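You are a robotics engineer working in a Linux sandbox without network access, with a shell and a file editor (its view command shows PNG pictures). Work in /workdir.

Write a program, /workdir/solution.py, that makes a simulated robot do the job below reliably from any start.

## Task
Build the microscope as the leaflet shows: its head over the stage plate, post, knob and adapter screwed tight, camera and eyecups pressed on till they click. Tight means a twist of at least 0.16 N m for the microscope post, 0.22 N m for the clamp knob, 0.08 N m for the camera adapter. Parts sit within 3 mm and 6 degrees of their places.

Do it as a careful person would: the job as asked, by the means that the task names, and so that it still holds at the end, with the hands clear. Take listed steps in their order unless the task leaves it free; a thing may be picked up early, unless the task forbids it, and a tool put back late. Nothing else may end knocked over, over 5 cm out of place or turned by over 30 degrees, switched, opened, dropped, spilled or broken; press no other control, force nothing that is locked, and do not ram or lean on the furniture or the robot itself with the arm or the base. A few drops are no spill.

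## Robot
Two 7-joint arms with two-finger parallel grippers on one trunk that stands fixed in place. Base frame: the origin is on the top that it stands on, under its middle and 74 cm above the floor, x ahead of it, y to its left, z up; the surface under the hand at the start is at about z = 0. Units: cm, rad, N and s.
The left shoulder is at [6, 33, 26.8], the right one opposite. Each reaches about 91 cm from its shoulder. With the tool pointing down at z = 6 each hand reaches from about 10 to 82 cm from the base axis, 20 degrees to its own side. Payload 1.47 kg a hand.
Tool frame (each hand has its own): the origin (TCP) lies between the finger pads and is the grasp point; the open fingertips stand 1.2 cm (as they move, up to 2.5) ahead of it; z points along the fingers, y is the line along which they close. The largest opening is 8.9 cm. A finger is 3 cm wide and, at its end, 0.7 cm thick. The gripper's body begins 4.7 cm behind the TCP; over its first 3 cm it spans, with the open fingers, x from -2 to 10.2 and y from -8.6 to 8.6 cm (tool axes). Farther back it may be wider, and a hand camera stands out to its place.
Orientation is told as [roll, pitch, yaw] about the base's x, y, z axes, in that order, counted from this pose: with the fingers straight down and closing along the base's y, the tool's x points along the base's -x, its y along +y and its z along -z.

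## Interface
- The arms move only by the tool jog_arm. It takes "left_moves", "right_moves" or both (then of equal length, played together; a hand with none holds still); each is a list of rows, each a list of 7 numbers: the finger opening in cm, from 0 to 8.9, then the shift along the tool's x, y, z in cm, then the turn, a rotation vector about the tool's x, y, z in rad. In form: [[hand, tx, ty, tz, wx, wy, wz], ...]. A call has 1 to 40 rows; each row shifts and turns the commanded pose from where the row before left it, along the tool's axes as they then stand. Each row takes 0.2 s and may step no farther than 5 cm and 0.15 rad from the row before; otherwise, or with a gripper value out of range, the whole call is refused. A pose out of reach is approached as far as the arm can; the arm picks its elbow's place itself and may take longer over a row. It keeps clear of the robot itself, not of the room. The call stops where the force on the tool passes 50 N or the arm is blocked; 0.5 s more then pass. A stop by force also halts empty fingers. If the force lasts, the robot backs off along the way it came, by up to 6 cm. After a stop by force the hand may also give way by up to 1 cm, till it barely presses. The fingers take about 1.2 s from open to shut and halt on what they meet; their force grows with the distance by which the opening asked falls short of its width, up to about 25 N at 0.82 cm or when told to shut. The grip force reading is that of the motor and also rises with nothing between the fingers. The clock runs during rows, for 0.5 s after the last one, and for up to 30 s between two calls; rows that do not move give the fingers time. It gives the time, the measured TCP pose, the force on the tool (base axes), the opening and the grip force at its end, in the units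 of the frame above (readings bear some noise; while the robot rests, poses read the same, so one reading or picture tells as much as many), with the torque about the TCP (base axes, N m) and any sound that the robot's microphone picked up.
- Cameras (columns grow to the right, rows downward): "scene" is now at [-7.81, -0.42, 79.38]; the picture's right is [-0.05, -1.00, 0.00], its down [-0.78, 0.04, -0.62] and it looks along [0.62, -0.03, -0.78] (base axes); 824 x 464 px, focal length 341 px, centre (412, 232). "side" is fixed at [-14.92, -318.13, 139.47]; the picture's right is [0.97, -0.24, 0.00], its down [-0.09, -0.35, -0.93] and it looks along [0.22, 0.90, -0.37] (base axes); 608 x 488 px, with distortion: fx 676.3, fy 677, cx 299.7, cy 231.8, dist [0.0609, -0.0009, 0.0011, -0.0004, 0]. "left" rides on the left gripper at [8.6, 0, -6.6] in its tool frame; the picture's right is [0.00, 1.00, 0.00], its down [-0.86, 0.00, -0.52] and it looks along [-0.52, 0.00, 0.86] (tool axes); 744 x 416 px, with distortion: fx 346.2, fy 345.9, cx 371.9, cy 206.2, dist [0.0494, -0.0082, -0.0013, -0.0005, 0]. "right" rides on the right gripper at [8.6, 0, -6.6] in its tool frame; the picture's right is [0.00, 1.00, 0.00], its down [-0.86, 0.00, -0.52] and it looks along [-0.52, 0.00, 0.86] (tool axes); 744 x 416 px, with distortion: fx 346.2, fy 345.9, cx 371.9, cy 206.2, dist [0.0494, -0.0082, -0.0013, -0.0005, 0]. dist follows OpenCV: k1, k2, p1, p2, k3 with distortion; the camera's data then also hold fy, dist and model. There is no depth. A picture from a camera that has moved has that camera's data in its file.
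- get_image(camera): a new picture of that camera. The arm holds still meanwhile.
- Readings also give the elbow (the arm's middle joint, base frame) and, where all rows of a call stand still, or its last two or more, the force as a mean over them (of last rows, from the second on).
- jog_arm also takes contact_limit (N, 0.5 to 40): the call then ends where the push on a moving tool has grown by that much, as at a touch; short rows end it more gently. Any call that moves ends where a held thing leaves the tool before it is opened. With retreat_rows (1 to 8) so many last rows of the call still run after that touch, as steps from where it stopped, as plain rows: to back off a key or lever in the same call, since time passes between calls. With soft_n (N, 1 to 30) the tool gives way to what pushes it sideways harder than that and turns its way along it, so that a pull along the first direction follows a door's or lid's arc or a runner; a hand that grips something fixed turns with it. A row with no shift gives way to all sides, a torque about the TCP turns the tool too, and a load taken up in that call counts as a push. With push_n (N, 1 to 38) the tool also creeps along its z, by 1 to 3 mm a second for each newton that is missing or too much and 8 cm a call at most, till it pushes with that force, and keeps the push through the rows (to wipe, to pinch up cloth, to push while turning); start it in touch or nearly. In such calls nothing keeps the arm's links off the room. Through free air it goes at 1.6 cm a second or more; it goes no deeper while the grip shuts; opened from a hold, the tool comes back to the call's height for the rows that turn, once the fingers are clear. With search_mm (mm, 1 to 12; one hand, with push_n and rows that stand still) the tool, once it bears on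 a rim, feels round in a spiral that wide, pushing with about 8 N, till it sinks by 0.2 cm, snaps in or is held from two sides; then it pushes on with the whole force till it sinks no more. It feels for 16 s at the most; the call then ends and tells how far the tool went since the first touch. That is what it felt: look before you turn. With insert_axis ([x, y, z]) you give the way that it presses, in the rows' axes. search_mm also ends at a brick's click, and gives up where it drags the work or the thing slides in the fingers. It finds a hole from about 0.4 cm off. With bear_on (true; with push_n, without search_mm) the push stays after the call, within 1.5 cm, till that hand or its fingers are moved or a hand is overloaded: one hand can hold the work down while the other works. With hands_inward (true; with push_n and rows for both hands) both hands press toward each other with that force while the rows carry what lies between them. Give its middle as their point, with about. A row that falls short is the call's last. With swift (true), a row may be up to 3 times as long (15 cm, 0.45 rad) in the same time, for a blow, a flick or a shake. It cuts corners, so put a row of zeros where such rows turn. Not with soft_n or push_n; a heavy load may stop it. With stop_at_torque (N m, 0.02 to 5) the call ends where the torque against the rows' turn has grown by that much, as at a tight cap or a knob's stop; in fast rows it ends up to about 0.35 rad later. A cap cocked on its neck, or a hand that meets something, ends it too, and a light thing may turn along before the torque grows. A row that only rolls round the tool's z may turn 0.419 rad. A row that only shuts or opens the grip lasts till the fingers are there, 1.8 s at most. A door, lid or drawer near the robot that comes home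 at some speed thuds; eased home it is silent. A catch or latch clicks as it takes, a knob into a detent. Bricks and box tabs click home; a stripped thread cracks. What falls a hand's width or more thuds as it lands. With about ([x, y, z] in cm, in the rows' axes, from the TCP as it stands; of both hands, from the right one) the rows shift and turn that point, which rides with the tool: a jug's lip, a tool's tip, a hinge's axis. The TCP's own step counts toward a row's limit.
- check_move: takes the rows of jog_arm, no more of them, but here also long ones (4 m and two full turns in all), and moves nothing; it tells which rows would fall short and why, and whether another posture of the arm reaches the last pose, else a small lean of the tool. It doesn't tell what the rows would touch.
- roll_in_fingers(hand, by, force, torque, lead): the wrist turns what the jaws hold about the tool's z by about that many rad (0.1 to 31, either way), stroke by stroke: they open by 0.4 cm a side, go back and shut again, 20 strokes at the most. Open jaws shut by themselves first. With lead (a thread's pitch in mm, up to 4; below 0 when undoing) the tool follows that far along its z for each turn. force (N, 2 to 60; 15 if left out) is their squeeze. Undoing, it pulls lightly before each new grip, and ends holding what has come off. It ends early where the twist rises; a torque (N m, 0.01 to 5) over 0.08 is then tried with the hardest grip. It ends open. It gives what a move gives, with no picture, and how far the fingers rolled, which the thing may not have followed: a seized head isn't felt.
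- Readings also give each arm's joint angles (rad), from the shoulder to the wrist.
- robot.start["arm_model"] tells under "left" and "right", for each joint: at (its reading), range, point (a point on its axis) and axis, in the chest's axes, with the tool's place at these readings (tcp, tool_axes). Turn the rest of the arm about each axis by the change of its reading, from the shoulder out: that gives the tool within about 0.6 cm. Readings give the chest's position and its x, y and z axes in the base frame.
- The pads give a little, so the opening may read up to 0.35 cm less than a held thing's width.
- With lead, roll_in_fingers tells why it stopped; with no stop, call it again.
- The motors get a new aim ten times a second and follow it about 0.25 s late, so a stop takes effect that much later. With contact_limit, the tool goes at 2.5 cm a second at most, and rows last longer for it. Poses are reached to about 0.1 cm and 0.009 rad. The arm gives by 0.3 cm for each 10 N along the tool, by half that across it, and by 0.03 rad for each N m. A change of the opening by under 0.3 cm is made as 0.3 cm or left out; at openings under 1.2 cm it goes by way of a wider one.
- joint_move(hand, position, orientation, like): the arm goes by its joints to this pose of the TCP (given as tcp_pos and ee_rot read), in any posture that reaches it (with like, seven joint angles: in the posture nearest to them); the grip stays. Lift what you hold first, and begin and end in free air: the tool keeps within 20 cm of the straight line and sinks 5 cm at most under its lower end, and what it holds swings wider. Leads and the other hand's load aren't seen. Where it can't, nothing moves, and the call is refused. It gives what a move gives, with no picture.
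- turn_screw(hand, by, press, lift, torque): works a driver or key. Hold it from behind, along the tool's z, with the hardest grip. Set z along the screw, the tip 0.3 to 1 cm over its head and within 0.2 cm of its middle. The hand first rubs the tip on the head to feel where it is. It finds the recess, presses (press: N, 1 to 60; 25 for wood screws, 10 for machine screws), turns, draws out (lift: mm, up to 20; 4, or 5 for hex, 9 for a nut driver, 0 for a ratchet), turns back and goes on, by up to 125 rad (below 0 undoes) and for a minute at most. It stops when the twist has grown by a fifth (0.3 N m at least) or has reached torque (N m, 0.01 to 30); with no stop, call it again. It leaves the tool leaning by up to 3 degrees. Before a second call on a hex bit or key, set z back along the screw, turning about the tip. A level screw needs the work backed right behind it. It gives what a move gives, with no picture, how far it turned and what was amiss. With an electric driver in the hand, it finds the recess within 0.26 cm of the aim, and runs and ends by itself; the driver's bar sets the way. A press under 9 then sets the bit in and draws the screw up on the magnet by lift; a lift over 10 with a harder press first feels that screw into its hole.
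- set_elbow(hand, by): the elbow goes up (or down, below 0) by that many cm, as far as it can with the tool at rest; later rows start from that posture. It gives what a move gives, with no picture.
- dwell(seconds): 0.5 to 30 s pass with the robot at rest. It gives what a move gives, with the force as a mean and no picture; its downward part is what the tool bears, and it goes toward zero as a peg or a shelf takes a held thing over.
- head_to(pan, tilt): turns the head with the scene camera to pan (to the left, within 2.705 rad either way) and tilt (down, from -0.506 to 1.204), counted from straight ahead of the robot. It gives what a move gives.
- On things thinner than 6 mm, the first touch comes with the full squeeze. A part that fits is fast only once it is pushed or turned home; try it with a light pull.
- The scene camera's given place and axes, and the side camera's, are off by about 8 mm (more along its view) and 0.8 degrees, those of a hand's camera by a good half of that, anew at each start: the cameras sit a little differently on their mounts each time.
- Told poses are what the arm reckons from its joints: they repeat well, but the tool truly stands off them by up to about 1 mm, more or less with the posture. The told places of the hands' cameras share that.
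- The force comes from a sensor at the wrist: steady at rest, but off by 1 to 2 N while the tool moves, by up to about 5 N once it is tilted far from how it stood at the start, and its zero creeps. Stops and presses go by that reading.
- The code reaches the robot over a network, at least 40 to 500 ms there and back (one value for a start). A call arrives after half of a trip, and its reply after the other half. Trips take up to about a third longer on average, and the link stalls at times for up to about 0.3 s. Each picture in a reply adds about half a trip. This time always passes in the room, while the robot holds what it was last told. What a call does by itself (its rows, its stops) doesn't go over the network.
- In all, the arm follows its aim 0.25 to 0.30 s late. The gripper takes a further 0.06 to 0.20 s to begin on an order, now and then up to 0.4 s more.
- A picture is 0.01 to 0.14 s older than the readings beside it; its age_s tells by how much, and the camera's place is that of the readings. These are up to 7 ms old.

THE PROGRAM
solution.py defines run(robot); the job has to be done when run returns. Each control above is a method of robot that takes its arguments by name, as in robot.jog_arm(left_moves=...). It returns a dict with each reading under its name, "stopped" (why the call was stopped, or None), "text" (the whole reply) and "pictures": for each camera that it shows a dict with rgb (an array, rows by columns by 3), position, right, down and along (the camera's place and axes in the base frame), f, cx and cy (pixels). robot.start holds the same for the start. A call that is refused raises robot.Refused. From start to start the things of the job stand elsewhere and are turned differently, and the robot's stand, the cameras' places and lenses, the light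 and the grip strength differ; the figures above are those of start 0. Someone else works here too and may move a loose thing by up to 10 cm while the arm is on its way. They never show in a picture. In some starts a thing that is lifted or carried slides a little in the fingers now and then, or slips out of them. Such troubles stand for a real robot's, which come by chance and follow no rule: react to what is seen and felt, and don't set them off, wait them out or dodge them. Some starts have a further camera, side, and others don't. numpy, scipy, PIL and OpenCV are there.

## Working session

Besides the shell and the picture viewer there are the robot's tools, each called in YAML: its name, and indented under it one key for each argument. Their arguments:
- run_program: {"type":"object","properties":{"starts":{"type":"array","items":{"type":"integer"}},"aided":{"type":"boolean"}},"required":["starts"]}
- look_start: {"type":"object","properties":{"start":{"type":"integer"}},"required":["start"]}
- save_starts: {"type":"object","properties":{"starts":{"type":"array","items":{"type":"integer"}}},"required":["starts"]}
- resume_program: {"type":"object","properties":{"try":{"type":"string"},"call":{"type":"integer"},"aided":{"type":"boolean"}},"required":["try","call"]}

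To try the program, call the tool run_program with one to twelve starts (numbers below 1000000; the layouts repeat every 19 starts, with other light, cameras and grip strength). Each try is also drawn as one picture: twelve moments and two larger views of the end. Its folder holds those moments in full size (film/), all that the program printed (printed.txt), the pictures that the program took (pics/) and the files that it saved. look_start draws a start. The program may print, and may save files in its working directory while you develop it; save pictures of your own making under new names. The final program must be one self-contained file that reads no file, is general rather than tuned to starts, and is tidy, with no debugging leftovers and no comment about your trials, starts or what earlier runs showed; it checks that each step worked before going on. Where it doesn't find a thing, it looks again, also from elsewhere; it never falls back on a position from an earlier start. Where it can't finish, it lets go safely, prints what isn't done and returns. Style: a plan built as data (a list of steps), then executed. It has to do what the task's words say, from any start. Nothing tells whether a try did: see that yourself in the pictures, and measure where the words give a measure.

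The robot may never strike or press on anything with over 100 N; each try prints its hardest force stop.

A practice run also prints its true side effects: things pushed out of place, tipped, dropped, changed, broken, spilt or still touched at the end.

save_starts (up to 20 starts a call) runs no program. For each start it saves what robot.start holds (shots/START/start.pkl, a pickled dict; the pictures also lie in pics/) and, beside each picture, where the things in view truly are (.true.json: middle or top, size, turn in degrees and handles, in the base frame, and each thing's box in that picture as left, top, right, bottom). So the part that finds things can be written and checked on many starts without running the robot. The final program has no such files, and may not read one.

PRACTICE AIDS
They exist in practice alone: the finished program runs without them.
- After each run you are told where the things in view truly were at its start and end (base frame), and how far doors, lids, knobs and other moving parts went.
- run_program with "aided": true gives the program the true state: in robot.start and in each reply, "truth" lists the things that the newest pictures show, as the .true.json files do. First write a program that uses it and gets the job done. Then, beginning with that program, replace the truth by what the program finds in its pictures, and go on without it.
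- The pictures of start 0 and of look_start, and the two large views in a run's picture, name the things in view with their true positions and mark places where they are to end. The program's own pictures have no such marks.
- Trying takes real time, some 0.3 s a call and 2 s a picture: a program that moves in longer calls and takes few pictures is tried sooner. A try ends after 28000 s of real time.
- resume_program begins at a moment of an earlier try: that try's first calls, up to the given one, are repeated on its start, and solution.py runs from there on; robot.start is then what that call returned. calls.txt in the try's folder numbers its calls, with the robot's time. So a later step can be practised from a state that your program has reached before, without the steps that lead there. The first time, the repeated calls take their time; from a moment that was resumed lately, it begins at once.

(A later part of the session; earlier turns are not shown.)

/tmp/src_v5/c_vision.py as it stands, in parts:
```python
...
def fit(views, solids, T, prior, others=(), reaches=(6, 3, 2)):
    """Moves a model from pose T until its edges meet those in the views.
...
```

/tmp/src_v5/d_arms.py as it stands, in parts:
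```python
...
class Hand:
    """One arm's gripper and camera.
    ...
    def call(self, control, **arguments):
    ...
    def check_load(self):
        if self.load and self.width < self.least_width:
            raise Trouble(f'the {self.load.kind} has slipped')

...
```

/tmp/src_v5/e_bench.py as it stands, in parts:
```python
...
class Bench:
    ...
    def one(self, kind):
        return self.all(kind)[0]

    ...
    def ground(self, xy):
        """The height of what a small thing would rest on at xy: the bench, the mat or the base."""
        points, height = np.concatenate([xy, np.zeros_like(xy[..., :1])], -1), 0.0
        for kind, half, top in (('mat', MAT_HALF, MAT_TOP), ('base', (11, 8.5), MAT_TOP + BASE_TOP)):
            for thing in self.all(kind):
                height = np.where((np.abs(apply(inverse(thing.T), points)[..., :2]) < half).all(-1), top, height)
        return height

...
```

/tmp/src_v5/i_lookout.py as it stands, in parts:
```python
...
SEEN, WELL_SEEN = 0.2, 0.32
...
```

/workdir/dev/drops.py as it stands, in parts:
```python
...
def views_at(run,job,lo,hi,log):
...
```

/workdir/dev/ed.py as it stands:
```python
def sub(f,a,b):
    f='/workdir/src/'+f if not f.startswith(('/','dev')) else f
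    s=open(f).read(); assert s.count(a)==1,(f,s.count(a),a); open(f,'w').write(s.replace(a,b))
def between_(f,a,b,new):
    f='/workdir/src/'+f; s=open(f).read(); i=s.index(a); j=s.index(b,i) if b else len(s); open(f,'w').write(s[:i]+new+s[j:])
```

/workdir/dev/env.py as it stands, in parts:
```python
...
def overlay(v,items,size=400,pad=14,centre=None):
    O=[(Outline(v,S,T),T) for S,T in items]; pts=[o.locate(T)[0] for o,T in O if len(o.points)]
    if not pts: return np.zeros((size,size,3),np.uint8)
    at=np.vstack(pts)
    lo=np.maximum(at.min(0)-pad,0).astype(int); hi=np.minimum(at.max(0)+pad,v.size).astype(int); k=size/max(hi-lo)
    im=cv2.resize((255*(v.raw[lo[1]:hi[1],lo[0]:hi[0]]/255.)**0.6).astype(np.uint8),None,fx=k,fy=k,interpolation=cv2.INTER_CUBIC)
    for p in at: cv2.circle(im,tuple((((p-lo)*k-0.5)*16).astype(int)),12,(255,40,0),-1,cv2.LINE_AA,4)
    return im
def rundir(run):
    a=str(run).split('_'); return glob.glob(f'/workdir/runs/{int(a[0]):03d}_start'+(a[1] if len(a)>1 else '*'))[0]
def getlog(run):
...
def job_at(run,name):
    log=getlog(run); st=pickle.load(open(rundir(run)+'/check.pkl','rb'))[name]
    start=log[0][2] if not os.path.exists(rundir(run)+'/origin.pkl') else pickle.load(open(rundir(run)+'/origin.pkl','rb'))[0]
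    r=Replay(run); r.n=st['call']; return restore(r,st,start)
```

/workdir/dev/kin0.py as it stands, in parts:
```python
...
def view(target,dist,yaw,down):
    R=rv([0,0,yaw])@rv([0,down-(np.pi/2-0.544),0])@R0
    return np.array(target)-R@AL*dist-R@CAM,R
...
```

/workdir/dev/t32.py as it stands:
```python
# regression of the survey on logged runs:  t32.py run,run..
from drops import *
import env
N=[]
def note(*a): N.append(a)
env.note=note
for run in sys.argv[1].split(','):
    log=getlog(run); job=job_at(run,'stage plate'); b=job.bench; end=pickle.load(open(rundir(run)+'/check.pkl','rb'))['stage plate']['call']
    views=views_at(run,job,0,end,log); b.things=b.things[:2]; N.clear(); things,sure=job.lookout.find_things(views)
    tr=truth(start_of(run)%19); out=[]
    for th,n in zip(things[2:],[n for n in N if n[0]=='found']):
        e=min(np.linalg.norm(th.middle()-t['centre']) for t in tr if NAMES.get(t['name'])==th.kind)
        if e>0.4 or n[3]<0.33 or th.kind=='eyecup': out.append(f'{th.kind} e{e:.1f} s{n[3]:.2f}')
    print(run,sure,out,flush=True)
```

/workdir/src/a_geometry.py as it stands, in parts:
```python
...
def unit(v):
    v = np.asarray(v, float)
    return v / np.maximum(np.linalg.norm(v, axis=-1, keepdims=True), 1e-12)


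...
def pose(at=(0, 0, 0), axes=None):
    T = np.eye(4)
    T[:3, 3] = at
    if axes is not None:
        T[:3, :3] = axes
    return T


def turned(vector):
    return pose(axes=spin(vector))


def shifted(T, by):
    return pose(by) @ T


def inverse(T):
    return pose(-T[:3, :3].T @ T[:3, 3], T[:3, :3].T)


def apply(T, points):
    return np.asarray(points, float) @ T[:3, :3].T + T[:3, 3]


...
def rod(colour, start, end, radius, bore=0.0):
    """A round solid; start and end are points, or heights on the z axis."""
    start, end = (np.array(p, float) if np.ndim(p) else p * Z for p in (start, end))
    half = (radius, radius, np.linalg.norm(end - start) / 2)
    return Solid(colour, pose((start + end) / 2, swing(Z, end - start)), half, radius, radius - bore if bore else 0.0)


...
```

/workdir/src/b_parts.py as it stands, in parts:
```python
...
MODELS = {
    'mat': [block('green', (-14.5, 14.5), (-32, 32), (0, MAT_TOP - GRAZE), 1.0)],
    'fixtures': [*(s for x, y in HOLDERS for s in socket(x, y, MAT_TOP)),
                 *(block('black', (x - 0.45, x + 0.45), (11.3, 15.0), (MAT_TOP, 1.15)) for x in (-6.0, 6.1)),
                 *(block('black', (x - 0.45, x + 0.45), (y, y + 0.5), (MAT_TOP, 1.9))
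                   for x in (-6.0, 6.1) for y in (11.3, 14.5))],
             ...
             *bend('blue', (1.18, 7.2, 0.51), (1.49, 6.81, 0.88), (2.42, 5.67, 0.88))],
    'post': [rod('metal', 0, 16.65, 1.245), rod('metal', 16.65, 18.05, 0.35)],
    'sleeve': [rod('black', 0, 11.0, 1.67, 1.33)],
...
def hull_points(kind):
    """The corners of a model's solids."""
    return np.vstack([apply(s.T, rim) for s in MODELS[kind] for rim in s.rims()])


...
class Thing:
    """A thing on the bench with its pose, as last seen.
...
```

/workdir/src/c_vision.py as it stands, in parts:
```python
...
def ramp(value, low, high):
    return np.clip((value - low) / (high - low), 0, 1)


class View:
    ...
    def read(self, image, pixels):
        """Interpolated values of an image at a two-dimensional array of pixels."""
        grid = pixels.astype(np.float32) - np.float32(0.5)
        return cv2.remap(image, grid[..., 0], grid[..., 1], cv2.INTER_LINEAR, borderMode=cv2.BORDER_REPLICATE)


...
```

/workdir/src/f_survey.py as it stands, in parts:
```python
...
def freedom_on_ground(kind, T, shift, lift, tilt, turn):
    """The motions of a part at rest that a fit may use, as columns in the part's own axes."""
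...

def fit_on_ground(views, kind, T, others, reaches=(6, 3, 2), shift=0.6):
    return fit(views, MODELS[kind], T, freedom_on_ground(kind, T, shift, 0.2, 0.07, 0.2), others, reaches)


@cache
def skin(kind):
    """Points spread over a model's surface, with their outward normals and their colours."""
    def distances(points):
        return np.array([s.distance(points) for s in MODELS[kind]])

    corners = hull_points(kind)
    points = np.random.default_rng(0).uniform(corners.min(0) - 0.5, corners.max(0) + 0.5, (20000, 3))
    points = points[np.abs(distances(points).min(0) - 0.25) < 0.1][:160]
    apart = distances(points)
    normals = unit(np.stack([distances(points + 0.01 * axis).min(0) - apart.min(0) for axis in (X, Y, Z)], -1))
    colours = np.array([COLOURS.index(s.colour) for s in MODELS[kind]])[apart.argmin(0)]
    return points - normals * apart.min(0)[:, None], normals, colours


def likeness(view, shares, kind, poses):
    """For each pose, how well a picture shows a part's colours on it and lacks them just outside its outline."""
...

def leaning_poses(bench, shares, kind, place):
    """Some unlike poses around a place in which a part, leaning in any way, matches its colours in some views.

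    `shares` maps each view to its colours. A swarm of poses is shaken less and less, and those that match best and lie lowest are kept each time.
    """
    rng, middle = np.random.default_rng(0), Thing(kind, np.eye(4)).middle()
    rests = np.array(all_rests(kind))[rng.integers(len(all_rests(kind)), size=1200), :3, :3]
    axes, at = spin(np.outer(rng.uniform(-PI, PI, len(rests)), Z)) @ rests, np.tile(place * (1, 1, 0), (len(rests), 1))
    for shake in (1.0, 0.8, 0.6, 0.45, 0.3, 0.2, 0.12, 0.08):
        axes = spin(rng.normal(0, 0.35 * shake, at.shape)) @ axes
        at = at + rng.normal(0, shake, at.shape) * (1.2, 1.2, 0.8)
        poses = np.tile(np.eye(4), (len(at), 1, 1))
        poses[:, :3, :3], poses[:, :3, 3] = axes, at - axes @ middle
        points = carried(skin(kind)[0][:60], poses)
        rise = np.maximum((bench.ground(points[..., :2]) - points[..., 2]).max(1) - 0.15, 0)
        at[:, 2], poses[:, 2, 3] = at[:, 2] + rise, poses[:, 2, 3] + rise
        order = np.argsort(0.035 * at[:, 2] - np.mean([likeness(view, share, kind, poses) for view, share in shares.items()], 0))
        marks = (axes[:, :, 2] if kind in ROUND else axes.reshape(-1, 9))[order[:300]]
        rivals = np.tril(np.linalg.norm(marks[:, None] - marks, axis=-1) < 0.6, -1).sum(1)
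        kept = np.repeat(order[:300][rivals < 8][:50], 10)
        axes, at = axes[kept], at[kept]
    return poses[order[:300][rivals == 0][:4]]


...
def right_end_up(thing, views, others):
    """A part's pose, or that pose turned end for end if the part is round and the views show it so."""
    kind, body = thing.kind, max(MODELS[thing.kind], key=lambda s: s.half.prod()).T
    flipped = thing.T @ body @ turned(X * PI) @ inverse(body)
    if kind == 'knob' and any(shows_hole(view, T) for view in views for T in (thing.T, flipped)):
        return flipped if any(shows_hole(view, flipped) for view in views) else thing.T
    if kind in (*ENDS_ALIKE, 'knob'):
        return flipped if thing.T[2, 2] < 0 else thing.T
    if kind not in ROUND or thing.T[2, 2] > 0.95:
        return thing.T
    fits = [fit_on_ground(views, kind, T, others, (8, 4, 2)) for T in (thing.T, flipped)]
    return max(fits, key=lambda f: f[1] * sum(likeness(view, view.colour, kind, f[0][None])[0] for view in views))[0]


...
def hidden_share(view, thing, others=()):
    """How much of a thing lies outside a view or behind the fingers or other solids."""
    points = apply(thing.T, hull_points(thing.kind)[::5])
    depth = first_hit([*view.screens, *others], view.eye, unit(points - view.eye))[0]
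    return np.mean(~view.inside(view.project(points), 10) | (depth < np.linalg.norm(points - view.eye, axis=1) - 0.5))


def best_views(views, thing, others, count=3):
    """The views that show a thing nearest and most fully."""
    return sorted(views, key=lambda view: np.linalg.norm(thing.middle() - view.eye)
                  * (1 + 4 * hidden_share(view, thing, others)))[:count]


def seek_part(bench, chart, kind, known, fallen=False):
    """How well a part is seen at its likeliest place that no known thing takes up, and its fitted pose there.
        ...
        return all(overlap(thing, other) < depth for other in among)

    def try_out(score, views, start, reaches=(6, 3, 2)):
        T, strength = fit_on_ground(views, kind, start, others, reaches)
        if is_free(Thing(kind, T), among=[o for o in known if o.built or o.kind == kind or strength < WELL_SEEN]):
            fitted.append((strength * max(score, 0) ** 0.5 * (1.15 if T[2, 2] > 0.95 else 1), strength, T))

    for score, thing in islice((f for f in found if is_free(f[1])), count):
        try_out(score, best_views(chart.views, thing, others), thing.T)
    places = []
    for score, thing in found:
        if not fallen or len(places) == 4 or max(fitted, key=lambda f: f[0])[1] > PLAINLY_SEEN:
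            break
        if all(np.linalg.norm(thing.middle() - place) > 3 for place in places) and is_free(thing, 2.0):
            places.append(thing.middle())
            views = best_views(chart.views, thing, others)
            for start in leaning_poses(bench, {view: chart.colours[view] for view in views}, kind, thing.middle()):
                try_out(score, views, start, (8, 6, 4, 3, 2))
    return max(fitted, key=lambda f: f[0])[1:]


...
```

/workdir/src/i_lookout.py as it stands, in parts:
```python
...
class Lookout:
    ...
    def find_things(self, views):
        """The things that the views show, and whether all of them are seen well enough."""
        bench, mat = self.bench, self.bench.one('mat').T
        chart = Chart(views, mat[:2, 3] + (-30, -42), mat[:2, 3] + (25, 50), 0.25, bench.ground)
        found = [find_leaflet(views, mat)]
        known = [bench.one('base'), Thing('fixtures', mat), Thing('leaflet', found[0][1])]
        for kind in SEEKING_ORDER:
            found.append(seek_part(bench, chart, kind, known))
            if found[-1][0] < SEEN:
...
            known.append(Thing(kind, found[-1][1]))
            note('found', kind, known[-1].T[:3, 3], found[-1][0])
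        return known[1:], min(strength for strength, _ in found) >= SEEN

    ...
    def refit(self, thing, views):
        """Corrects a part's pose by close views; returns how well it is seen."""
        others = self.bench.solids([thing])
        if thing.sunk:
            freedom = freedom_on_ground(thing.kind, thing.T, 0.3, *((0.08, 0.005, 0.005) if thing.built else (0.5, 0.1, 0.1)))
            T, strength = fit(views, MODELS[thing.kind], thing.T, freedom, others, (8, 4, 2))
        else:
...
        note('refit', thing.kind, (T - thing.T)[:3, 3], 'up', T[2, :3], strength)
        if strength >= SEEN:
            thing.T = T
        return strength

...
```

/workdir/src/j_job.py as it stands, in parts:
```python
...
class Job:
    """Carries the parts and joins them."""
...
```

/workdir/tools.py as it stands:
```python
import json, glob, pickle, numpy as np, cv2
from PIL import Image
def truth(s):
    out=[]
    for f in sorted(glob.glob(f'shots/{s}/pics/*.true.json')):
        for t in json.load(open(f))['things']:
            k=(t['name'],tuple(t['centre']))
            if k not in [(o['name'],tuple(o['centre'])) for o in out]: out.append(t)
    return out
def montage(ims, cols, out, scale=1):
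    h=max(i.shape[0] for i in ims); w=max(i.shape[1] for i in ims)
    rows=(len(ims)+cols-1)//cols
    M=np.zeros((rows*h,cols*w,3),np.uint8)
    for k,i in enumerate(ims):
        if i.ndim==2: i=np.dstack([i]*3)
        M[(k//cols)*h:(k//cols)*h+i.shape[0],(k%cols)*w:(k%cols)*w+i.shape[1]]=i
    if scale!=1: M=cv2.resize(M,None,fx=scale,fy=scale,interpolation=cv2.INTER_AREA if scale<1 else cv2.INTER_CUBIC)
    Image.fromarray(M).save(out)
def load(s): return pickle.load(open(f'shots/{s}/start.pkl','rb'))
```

```bash
cd /workdir && cat > /tmp/e1.py <<'E'
exec(open('dev/ed.py').read())
sub('i_lookout.py',"""            if found[-1][0] < SEEN:
                found[-1] = seek_part(bench, chart, kind, known, fallen=True)
""","""            if found[-1][0] < WELL_SEEN + 0.1 * (kind == 'lamp'):
                strength, T = seek_part(bench, chart, kind, known, fallen=True)
                if strength > found[-1][0] + 0.08:
                    found[-1] = strength, T
""")
sub('dev/t32.py'," or th.kind=='eyecup'","")
E
python3 /tmp/e1.py; export OMP_NUM_THREADS=1; time (python3 dev/t32.py 25_38,25_39,21_40,21_41,26_42,26_43,26_44,26_45 > /tmp/a.txt 2>&1 & python3 dev/t32.py 26_46,27_47,27_48,27_49,27_50,27_51,27_52 > /tmp/b.txt 2>&1; wait); cat /tmp/a.txt /tmp/b.txt | grep -v '\[\]'; grep 'found lamp' runs/021_start40/notes.txt; python3 -c "
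from tools import *
print([(t['centre'],t['yaw'],t['tilt']) for t in truth(2) if 'spot' in t['name']])"
```

```text
25_39 True ['post e0.8 s0.38', 'eyecup e0.4 s0.36']
21_40 True ['eyepiece e0.1 s0.33', 'eyepiece e0.1 s0.33']
26_43 True ['eyepiece e0.1 s0.25']
26_44 True ['eyepiece e0.3 s0.33']
26_46 True ['eyepiece e0.1 s0.31']
27_47 True ['eyepiece e0.1 s0.33']
27_48 True ['lamp e0.5 s0.43']
27_49 True ['knob e0.5 s0.54', 'eyepiece e0.1 s0.32', 'adapter e54.9 s0.43']
27_50 True ['lamp e0.5 s0.62']
[33] found lamp [ 67.28 -26.19   0.48] 0.57
[33] found lamp [ 65.93 -16.73   0.95] 0.28
[([68.2, -22.1, 0.8], 145.0, 88), ([66.4, -12.6, 1.4], 153.0, 100)]
real	1m43.300s
user	3m11.892s
sys	0m2.562s
```

```bash
cd /workdir && cat > dev/t33.py <<'E'
from drops import *
import env
def note(*a): pass
env.note=note
run='27_49'; log=getlog(run); job=job_at(run,'stage plate'); b=job.bench; end=pickle.load(open(rundir(run)+'/check.pkl','rb'))['stage plate']['call']
old=b.one('adapter'); views=views_at(run,job,0,end,log); b.things=b.things[:2]; things,sure=job.lookout.find_things(views)
new=[t for t in things if t.kind=='adapter'][0]; print(new.T,old.T,[t for t in truth(49%19) if 'adapter' in t['name']]); ims=[]
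for th in (new,old):
    for v in best_views(views,th,[]):
        im=overlay(v,[(MODELS['adapter'],th.T)],240,30); o=np.zeros((240,240,3),np.uint8); o[:im.shape[0],:im.shape[1]]=im[:240,:240]; ims.append(o)
Image.fromarray(np.vstack([np.hstack(ims[:3]),np.hstack(ims[3:])])).save('pics/m1.png')
E
python3 dev/t33.py
```

```text
[[  0.41   0.86  -0.29  25.27]
 [  0.01  -0.32  -0.95 -21.18]
 [ -0.91   0.39  -0.14   2.03]
 [  0.     0.     0.     1.  ]] [[ 0.93  0.01  0.37 66.39]
 [ 0.    1.   -0.02 12.15]
 [-0.37  0.02  0.93  0.52]
 [ 0.    0.    0.    1.  ]] [{'name': 'camera adapter', 'centre': [66.9, 12.1, 2.4], 'size': [3.4, 3.4, 3.8], 'yaw': -60.0, 'tilt': 22, 'foot_top_z': [-0.3, 5.0], 'box': [187, 268, 220, 301]}]
```

View /workdir/pics/m1.png

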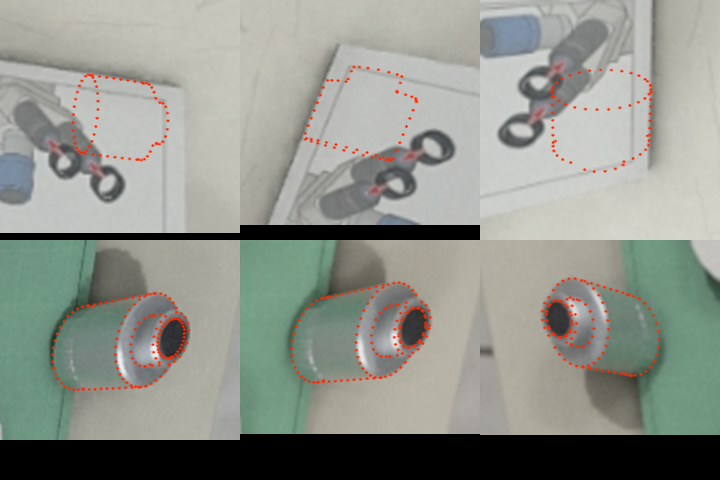

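```bash
cd /workdir && cat > /tmp/e1.py <<'E'
exec(open('dev/ed.py').read())
between_('f_survey.py','def fit_on_ground','@cache\ndef skin','''def fit_loose(views, kind, T, others, reaches=(8, 4, 2), shift=0.6):
    return fit(views, MODELS[kind], T, freedom_on_ground(kind, T, shift, 0.25, 0.1, 0.2), others, reaches)


def leanings(bench, kind, T):
    """The pose T of a part and, if it is a small one over a step in the ground, that pose tipped down the step."""
    points = apply(T, hull_points(kind))
    heights = bench.ground(points[:, :2] + np.array([(0.6, 0.6), (-0.6, -0.6)])[:, None]).mean(0)
    uphill, middle, poses = unit(np.r_[(heights - heights.mean()) @ points[:, :2], 0]), pose(points.mean(0)), [T]
    for lean in (0.15, 0.3) if np.ptp(heights) and np.ptp(points[:, :2], axis=0).max() < 8 else ():
        leaning = middle @ turned(np.cross(uphill, Z) * lean) @ inverse(middle) @ T
        corners = apply(leaning, hull_points(kind))
        poses.append(shifted(leaning, Z * (bench.ground(corners[:, :2]) - corners[:, 2]).max()))
    return poses


''')
sub('f_survey.py','def leaning_poses(','def tumbled_poses(')
sub('f_survey.py','for start in leaning_poses(','for start in tumbled_poses(')
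sub('f_survey.py',"fits = [fit_on_ground(views, kind, T, others, (8, 4, 2)) for","fits = [fit_loose(views, kind, T, others) for")
sub('f_survey.py',"""        T, strength = fit_on_ground(views, kind, start, others, reaches)
""","""        T, strength = fit_loose(views, kind, start, others, reaches)
        strength *= ramp(np.mean([hidden_share(view, Thing(kind, T), others) for view in views]), 0.8, 0.35)
""")
sub('f_survey.py',"""        try_out(score, best_views(chart.views, thing, others), thing.T)
""","""        for start in leanings(bench, kind, thing.T):
            try_out(score, best_views(chart.views, thing, others), start)
""")
sub('i_lookout.py',"T, strength = fit_on_ground(views, thing.kind, thing.T, others, (8, 4, 2), 0.4)","T, strength = max((fit_loose(views, thing.kind, start, others, shift=0.4)\n                               for start in leanings(self.bench, thing.kind, thing.T)), key=lambda f: f[1])")
s=open('dev/t31.py').read().replace('leaning_poses','tumbled_poses').replace('fit_on_ground','fit_loose'); open('dev/t31.py','w').write(s)
E
python3 /tmp/e1.py; export OMP_NUM_THREADS=1; (python3 dev/t32.py 25_38,25_39,21_40,21_41,26_42,26_43,26_44,26_45,28_53 > /tmp/a.txt 2>&1;python3 dev/t30.py 28_53 > /tmp/c.txt 2>&1) & python3 dev/t32.py 26_46,27_47,27_48,27_49,27_50,27_51,27_52 > /tmp/b.txt 2>&1; python3 dev/t30.py 28_54 > /tmp/d.txt 2>&1; wait; cat /tmp/a.txt /tmp/b.txt | grep -v '\[\]' | tail -22;  cat /tmp/c.txt /tmp/d.txt | grep 'FAR\|NEAR\|Error'
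```

```text
25_39 True ['post e0.8 s0.38', 'eyecup e0.4 s0.36']
21_40 True ['eyepiece e0.1 s0.33', 'lamp e0.4 s0.32']
26_42 True ['adapter e0.6 s0.37']
26_43 True ['eyepiece e0.1 s0.25']
26_44 True ['eyepiece e0.3 s0.33']
Traceback (most recent call last):
  File "/workdir/dev/t32.py", line 8, in <module>
    log=getlog(run); job=job_at(run,'stage plate'); b=job.bench; end=pickle.load(open(rundir(run)+'/check.pkl','rb'))['stage plate']['call']
                         ~~~~~~^^^^^^^^^^^^^^^^^^^
  File "/workdir/dev/env.py", line 61, in job_at
    log=getlog(run); st=pickle.load(open(rundir(run)+'/check.pkl','rb'))[name]
                        ~~~~~~~~~~~~~~~~~~~~~~~~~~~~~~~~~~~~~~~~~~~~~~~~^^^^^^
KeyError: 'stage plate'
26_46 True ['eyepiece e0.1 s0.32']
27_47 True ['eyepiece e0.1 s0.33']
27_49 True ['eyepiece e0.1 s0.32']
53.5 eyecup    tilt  90 | far 0.34  1.1  -15  4s | near 0.41  1.3  -22  3s FAR NEAR
53.7 adapter   tilt  52 | far 0.18 18.1   48  4s | near 0.30  1.2   65  3s FAR NEAR
53.15 post      tilt 102 | far 0.12 18.9 -100  5s | near 0.43  1.5   -2  4s FAR NEAR
54.3 lamp      tilt  93 | far 0.56  0.6    6  3s | near 0.59  0.2   -0  0s FAR 
54.8 camera    tilt  90 | far 0.06 14.9  -18  5s | near 0.54  0.2    1  1s FAR 
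54.11 eyepiece  tilt  59 | far 0.39  1.9   60  6s | near 0.29  1.7   50  6s FAR NEAR
54.15 post      tilt 104 | far 0.46  0.2    1  4s | near 0.46  1.5  -29  3s  NEAR
```

```bash
cd /workdir && cat > /tmp/e1.py <<'E'
exec(open('dev/ed.py').read())
sub('b_parts.py',"rod('metal', 16.65, 18.05, 0.35)],","rod('metal', 16.65, 18.05, 0.35), rod('black', -0.01, 0, 0.5)],")
sub('f_survey.py',"""    return max(fits, key=lambda f: f[1] * sum(likeness(view, view.colour, kind, f[0][None])[0] for view in views))[0]
""","""    worth = [strength * sum(likeness(view, view.colour, kind, T[None])[0] for view in views) for T, strength in fits]
    return fits[1][0] if worth[1] > 1.05 * worth[0] else thing.T
""")
E
python3 /tmp/e1.py; cat > dev/sab.py <<'E'
# dev only: lets a carried part fall now and then, to practise the recovery
_SAB=dict(rng=None,due=None,done=set())
def _fall(hand):
    note('SABOTAGE',hand.load.kind,(hand.T@inverse(hand.grip))[:3,3]); was=hand.opening
    for o in (min(8.9,hand.load_width+1.6),)*2+(was,):
        hand.call('jog_arm',**{hand.side+'_moves':[[o,0,0,0,0,0,0]]})
    hand.check_load()
_lift=Job.lift; _swing=Hand.swing_to
def _sab_lift(s,hand):
    rng=_SAB['rng']=_SAB['rng'] or np.random.default_rng(int(abs(hand.T[0,3])*1000))
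    ok=_lift(s,hand); _SAB['due']=None
    if ok and id(hand.load) not in _SAB['done'] and rng.random()<0.5:
        _SAB['done'].add(id(hand.load))
        if rng.random()<0.35: _fall(hand)
        else: _SAB['due']=rng.uniform(0.1,0.8)
    return ok
def _sab_swing(s,joints,splits=3):
    if s.load and _SAB['due']:
        share,_SAB['due']=_SAB['due'],None; _swing(s,s.joints+share*(joints-s.joints)); _fall(s)
    _swing(s,joints,splits)
Job.lift=_sab_lift; Hand.swing_to=_sab_swing
E
python3 build.py sab rec
```

```text
(no output)
```

run_program:
  starts: [55,56,59,60]
  aided: true

```text
start 55: the program ran to its end; ended at 4857 s after 2346 calls; force stops 0; side effects: none; picture: runs/029_start55/film.png
truly, at the start (base frame, cm): stage plate middle [48.2, 22.7, 1.1], turned 168.0 degrees; spot lamp middle [69.3, -26.7, 1.1], turned 94.0 degrees; spot lamp middle [59.1, -31.8, 1.5], turned 175.0 degrees; spacer sleeve middle [55.8, -23.5, 6.2], turned 1.0 degrees; focus arm middle [45.9, -23.5, 3.7], turned 90.0 degrees; microscope head middle [39.7, -39.7, 6.6], turned 52.0 degrees; eyepiece middle [41.5, 11.5, 3.2], turned 90.0 degrees; eyepiece middle [48.0, 11.5, 3.2], turned 90.0 degrees; microscope post middle [51.3, 5.1, 2.4], turned 90.0 degrees; clamp knob middle [69.9, -7.6, 1.0], turned 166.0 degrees; eyecup middle [54.0, 10.9, 1.5], turned 99.0 degrees; eyecup middle [61.5, 11.5, 1.5], turned 90.0 degrees; camera adapter middle [54.9, 21.8, 2.6], turned -84.0 degrees; microscope camera middle [64.5, 19.9, 2.6], turned -22.0 degrees; microscope base middle [51.5, -8.0, 2.2], turned 90.0 degrees; work tray middle [51.5, -8.0, 1.1], turned 90.0 degrees
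truly, at the end (base frame, cm): stage plate middle [52.1, -8.0, 2.7], turned 138.0 degrees; spot lamp middle [52.2, -3.1, 6.1], turned -90.0 degrees; spot lamp middle [52.1, -13.0, 6.1], turned 90.0 degrees; spacer sleeve middle [43.8, -8.0, 7.8], turned -20.0 degrees; focus arm middle [48.6, -8.0, 16.3], turned 90.0 degrees; microscope head middle [54.3, -8.1, 17.0], turned 90.0 degrees; eyepiece middle [41.5, 11.5, 3.2], turned 90.0 degrees; eyepiece middle [48.0, 11.5, 3.2], turned 90.0 degrees; microscope post middle [43.7, -8.0, 11.4], turned 33.0 degrees; clamp knob middle [43.7, -8.0, 20.2], turned 154.0 degrees; eyecup middle [54.0, 10.9, 1.5], turned 99.0 degrees; eyecup middle [61.5, 11.5, 1.5], turned 90.0 degrees; camera adapter middle [52.0, -8.1, 21.8], turned -97.0 degrees; microscope camera middle [55.9, -8.2, 22.7], turned 108.0 degrees
camera: the camera is not to be found.
Not done: camera, left eyepiece, right eyepiece, head straight, left eyecup, right eyecup, head straight at the end.
cpu 885

start 56: the program ran to its end; ended at 3800 s after 1461 calls; force stops 0; side effects: ms lamp0 on the floor; picture: runs/029_start56/film.png
truly, at the start (base frame, cm): stage plate middle [40.2, 19.9, 1.1], turned 106.0 degrees; spot lamp middle [71.1, -17.8, 0.8], turned 92.0 degrees; spot lamp middle [69.7, -2.1, 0.8], turned -56.0 degrees; spacer sleeve middle [58.2, -22.6, 6.2], turned 88.0 degrees; focus arm middle [45.9, -23.5, 3.7], turned 90.0 degrees; microscope head middle [43.1, -37.8, 6.6], turned -20.0 degrees; eyepiece middle [41.5, 11.5, 3.2], turned 90.0 degrees; eyepiece middle [48.0, 11.5, 3.2], turned 90.0 degrees; microscope post middle [51.3, 5.1, 2.4], turned 90.0 degrees; clamp knob middle [60.4, 19.1, 1.7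], turned 142.0 degrees; eyecup middle [54.7, 11.5, 1.5], turned 90.0 degrees; eyecup middle [61.5, 11.5, 1.5], turned 90.0 degrees; camera adapter middle [56.6, 29.9, 1.9], turned 168.0 degrees; microscope camera middle [70.3, 15.1, 1.9], turned 120.0 degrees; microscope leaflet middle [22.7, -13.1, 13.3], turned 91.0 degrees; microscope base middle [51.5, -8.0, 2.2], turned 90.0 degrees
truly, at the end (base frame, cm): stage plate middle [52.1, -8.1, 2.7], turned 46.0 degrees; spot lamp middle [57.0, -27.0, -73.2], turned -94.0 degrees; spot lamp middle [52.1, -3.1, 6.1], turned -90.0 degrees; spacer sleeve middle [58.2, -22.6, 6.2], turned 88.0 degrees; focus arm middle [45.9, -23.5, 3.7], turned 90.0 degrees; microscope head middle [43.1, -37.8, 6.6], turned -20.0 degrees; eyepiece middle [41.5, 11.5, 3.2], turned 90.0 degrees; eyepiece middle [48.0, 11.5, 3.2], turned 90.0 degrees; microscope post middle [51.3, 5.1, 2.4], turned 90.0 degrees; clamp knob middle [60.4, 19.1, 1.7], turned 142.0 degrees; eyecup middle [54.7, 11.5, 1.5], turned 90.0 degrees; eyecup middle [61.5, 11.5, 1.5], turned 90.0 degrees; camera adapter middle [56.6, 29.9, 1.9], turned 168.0 degrees; microscope camera middle [70.3, 15.1, 1.9], turned 120.0 degrees
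right lamp: the fingers find no way to it.
Not done: right lamp, post, sleeve, focus arm, clamp knob, focus arm over the stage, head, camera adapter, camera, left eyepiece, right eyepiece, head straight, left eyecup, right eyecup, head straight at the end.
cpu 1072

start 59: the program ran to its end; ended at 2638 s after 1090 calls; force stops 0; side effects: none; picture: runs/029_start59/film.png
truly, at the start (base frame, cm): stage plate middle [63.6, 40.8, 0.4], turned -37.0 degrees; spot lamp middle [68.2, -22.1, 0.8], turned 145.0 degrees; spot lamp middle [66.4, -12.6, 1.4], turned 153.0 degrees; spacer sleeve middle [61.5, -13.5, 6.2], turned 90.0 degrees; focus arm middle [45.9, -13.5, 3.7], turned 90.0 degrees; microscope head middle [44.0, -25.3, 6.6], turned -17.0 degrees; eyepiece middle [41.5, 21.5, 3.2], turned 90.0 degrees; eyepiece middle [48.0, 21.5, 3.2], turned 90.0 degrees; microscope post middle [51.3, 15.1, 2.4], turned 90.0 degrees; clamp knob middle [42.2, 37.4, 1.0], turned -158.0 degrees; eyecup middle [54.7, 21.5, 1.5], turned 90.0 degrees; eyecup middle [62.5, 21.0, 1.5], turned 121.0 degrees; camera adapter middle [59.6, 28.2, 2.6], turned 66.0 degrees; microscope camera middle [43.3, 27.9, 2.6], turned -70.0 degrees; microscope leaflet middle [21.4, -1.9, 13.3], turned 86.0 degrees; microscope base middle [51.5, 2.0, 2.2], turned 90.0 degrees
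truly, at the end (base frame, cm): stage plate middle [52.1, 2.1, 2.7], turned -67.0 degrees; spot lamp middle [52.0, 7.0, 6.1], turned -90.0 degrees; spot lamp middle [52.1, -2.9, 6.1], turned 90.0 degrees; spacer sleeve middle [43.6, 2.1, 7.8], turned -174.0 degrees; focus arm middle [48.5, 2.1, 16.3], turned 90.0 degrees; microscope head middle [54.2, 2.0, 17.0], turned 88.0 degrees; eyepiece middle [41.5, 21.5, 3.2], turned 89.0 degrees; eyepiece middle [48.5, 30.5, 3.2], turned 111.0 degrees; microscope post middle [43.6, 2.0, 11.4], turned -159.0 degrees; clamp knob middle [43.6, 2.0, 20.2], turned 125.0 degrees; eyecup middle [54.7, 21.5, 1.5], turned 90.0 degrees; eyecup middle [62.5, 21.0, 1.5], turned 121.0 degrees; camera adapter middle [52.0, 2.1, 21.8], turned 49.0 degrees; microscope camera middle [42.4, -22.1, 2.7], turned 120.0 degrees
camera: the camera does not go in.
Not done: camera, left eyepiece, right eyepiece, head straight, left eyecup, right eyecup, head straight at the end.
cpu 435

start 60: the program ran to its end; ended at 376 s after 148 calls; force stops 0; side effects: none; picture: runs/029_start60/film.png
truly, at the start (base frame, cm): stage plate middle [29.9, 30.9, 0.4], turned 142.0 degrees; spot lamp middle [54.2, -29.8, 1.6], turned 82.0 degrees; spot lamp middle [70.1, -20.8, 0.8], turned 1.0 degrees; spacer sleeve middle [61.2, -14.5, 6.2], turned 48.0 degrees; focus arm middle [45.9, -13.5, 3.7], turned 90.0 degrees; microscope head middle [41.7, -26.6, 6.6], turned 4.0 degrees; eyepiece middle [41.5, 21.5, 3.2], turned 90.0 degrees; eyepiece middle [48.0, 21.5, 3.2], turned 90.0 degrees; microscope post middle [51.3, 15.1, 2.4], turned 90.0 degrees; clamp knob middle [70.4, 19.9, 1.0], turned 26.0 degrees; eyecup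 middle [53.3, 21.5, 1.5], turned 86.0 degrees; eyecup middle [61.5, 21.5, 1.5], turned 90.0 degrees; camera adapter middle [47.0, 38.3, 1.9], turned -86.0 degrees; microscope camera middle [70.3, -2.3, 1.9], turned -92.0 degrees; microscope base middle [51.5, 2.0, 2.2], turned 90.0 degrees; work tray middle [51.5, 2.0, 1.1], turned 90.0 degrees
truly, at the end (base frame, cm): stage plate middle [52.1, 1.9, 2.7], turned 112.0 degrees; spot lamp middle [35.0, 38.2, 0.8], turned 118.0 degrees; spot lamp middle [52.1, 7.0, 6.1], turned -90.0 degrees; spacer sleeve middle [61.2, -14.5, 6.2], turned 48.0 degrees; focus arm middle [45.9, -13.5, 3.7], turned 90.0 degrees; microscope head middle [41.7, -26.6, 6.6], turned 4.0 degrees; eyepiece middle [41.5, 21.5, 3.2], turned 90.0 degrees; eyepiece middle [48.0, 21.5, 3.2], turned 90.0 degrees; microscope post middle [51.3, 15.1, 2.4], turned 90.0 degrees; clamp knob middle [70.4, 19.9, 1.0], turned 26.0 degrees; eyecup middle [53.3, 21.5, 1.5], turned 86.0 degrees; eyecup middle [61.5, 21.5, 1.5], turned 90.0 degrees; camera adapter middle [47.0, 38.3, 1.9], turned -86.0 degrees; microscope camera middle [70.3, -2.3, 1.9], turned -92.0 degrees; microscope base middle [51.5, 2.0, 2.2], turned 90.0 degrees; work tray middle [51.5, 2.0, 1.1], turned 90.0 degrees
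right lamp: the right hand finds no way aside.
The hands are not clear: the right hand finds no way aside.
Not done: right lamp, post, sleeve, focus arm, clamp knob, focus arm over the stage, head, camera adapter, camera, left eyepiece, right eyepiece, head straight, left eyecup, right eyecup, head straight at the end.
cpu 267
```

```bash
cd /workdir && ls && wc -l src/*.py
```

```text
build.py
dev
pics
runs
shots
solution.py
src
start0
tools.py
   210 src/a_geometry.py
    84 src/b_parts.py
   294 src/c_vision.py
   264 src/d_arms.py
   190 src/e_bench.py
   243 src/f_survey.py
   341 src/g_grips.py
    58 src/h_plan.py
   303 src/i_lookout.py
   368 src/j_job.py
  2355 total
```

```bash
cd /workdir && ls runs | tail -12 && cat runs/029_start60/notes.txt | cut -c1-220 | tail -60
```

```text
027_start47
027_start48
027_start49
027_start50
027_start51
027_start52
028_start53
028_start54
029_start55
029_start56
029_start59
029_start60
[139] load lamp [-0.07  0.   -0.1 ] [-0.    0.02  0.  ] sight -0.12 0.55
[143] load fits 0.61 [0.62 0.61 0.61 0.61 0.61]
[143] load lamp [-0.01  0.   -0.02] [-0.    0.01 -0.  ] sight -0.10 0.61
[146] put down [-0.05  0.1   0.14] [0.  0.2 1.6]
[148] leg lamp 3.15 left 6 0.00 [52.08 -4.49  2.27] True
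[148] TROUBLE the right hand finds no way aside None ['', '']
[148] leg lamp 3.15 left 6 0.00 [52.08 -4.49  2.27] True
[148] TROUBLE the right hand finds no way aside None ['', '']
[148] leg lamp 3.15 left 6 0.00 [52.08 -4.49  2.27] True
[148] TROUBLE the right hand finds no way aside None ['', '']
[148] leg lamp 3.15 left 6 0.00 [52.08 -4.49  2.27] True
[148] TROUBLE the right hand finds no way aside None ['', '']
[148] leg lamp 3.15 left 6 0.00 [52.08 -4.49  2.27] True
[148] TROUBLE the right hand finds no way aside None ['', '']
[148] leg lamp 3.15 left 6 0.00 [52.08 -4.49  2.27] True
[148] TROUBLE the right hand finds no way aside None ['', '']
[148] leg lamp 3.15 left 6 0.00 [52.08 -4.49  2.27] True
[148] TROUBLE the right hand finds no way aside None ['', '']
[148] leg lamp 3.15 left 6 0.00 [52.08 -4.49  2.27] True
[148] TROUBLE the right hand finds no way aside None ['', '']
[148] leg lamp 3.15 left 6 0.00 [52.08 -4.49  2.27] True
[148] TROUBLE the right hand finds no way aside None ['', '']
[148] leg lamp 3.15 left 6 0.00 [52.08 -4.49  2.27] True
[148] TROUBLE the right hand finds no way aside None ['', '']
[148] leg lamp 3.15 left 6 0.00 [52.08 -4.49  2.27] True
[148] TROUBLE the right hand finds no way aside None ['', '']
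[148] leg lamp 3.15 left 6 0.00 [52.08 -4.49  2.27] True
[148] TROUBLE the right hand finds no way aside None ['', '']
[148] leg lamp 3.15 left 6 0.00 [52.08 -4.49  2.27] True
[148] TROUBLE the right hand finds no way aside None ['', '']
[148] leg lamp 3.15 left 6 0.00 [52.08 -4.49  2.27] True
[148] TROUBLE the right hand finds no way aside None ['', '']
[148] leg lamp 3.15 left 6 0.00 [52.08 -4.49  2.27] True
[148] TROUBLE the right hand finds no way aside None ['', '']
[148] leg lamp 3.15 left 6 0.00 [52.08 -4.49  2.27] True
[148] TROUBLE the right hand finds no way aside None ['', '']
[148] leg lamp 3.15 left 6 0.00 [52.08 -4.49  2.27] True
[148] TROUBLE the right hand finds no way aside None ['', '']
[148] leg lamp 3.15 left 6 0.00 [52.08 -4.49  2.27] True
[148] TROUBLE the right hand finds no way aside None ['', '']
[148] leg lamp 3.15 left 6 0.00 [52.08 -4.49  2.27] True
[148] TROUBLE the right hand finds no way aside None ['', '']
[148] leg lamp 3.15 left 6 0.00 [52.08 -4.49  2.27] True
[148] TROUBLE the right hand finds no way aside None ['', '']
[148] leg lamp 3.15 left 6 0.00 [52.08 -4.49  2.27] True
[148] TROUBLE the right hand finds no way aside None ['', '']
[148] leg lamp 3.15 left 6 0.00 [52.08 -4.49  2.27] True
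[148] TROUBLE the right hand finds no way aside None ['', '']
[148] leg lamp 3.15 left 6 0.00 [52.08 -4.49  2.27] True
[148] TROUBLE the right hand finds no way aside None ['', '']
[148] leg lamp 3.15 left 6 0.00 [52.08 -4.49  2.27] True
[148] TROUBLE the right hand finds no way aside None ['', '']
[148] leg lamp 3.15 left 6 0.00 [52.08 -4.49  2.27] True
[148] TROUBLE the right hand finds no way aside None ['', '']
[148] leg lamp 3.15 left 6 0.00 [52.08 -4.49  2.27] True
[148] TROUBLE the right hand finds no way aside None ['', '']
[148] leg lamp 3.15 left 6 0.00 [52.08 -4.49  2.27] True
[148] TROUBLE the right hand finds no way aside None ['', '']
[148] leg lamp 3.15 left 6 0.00 [52.08 -4.49  2.27] True
[148] TROUBLE the right hand finds no way aside None ['', '']
```

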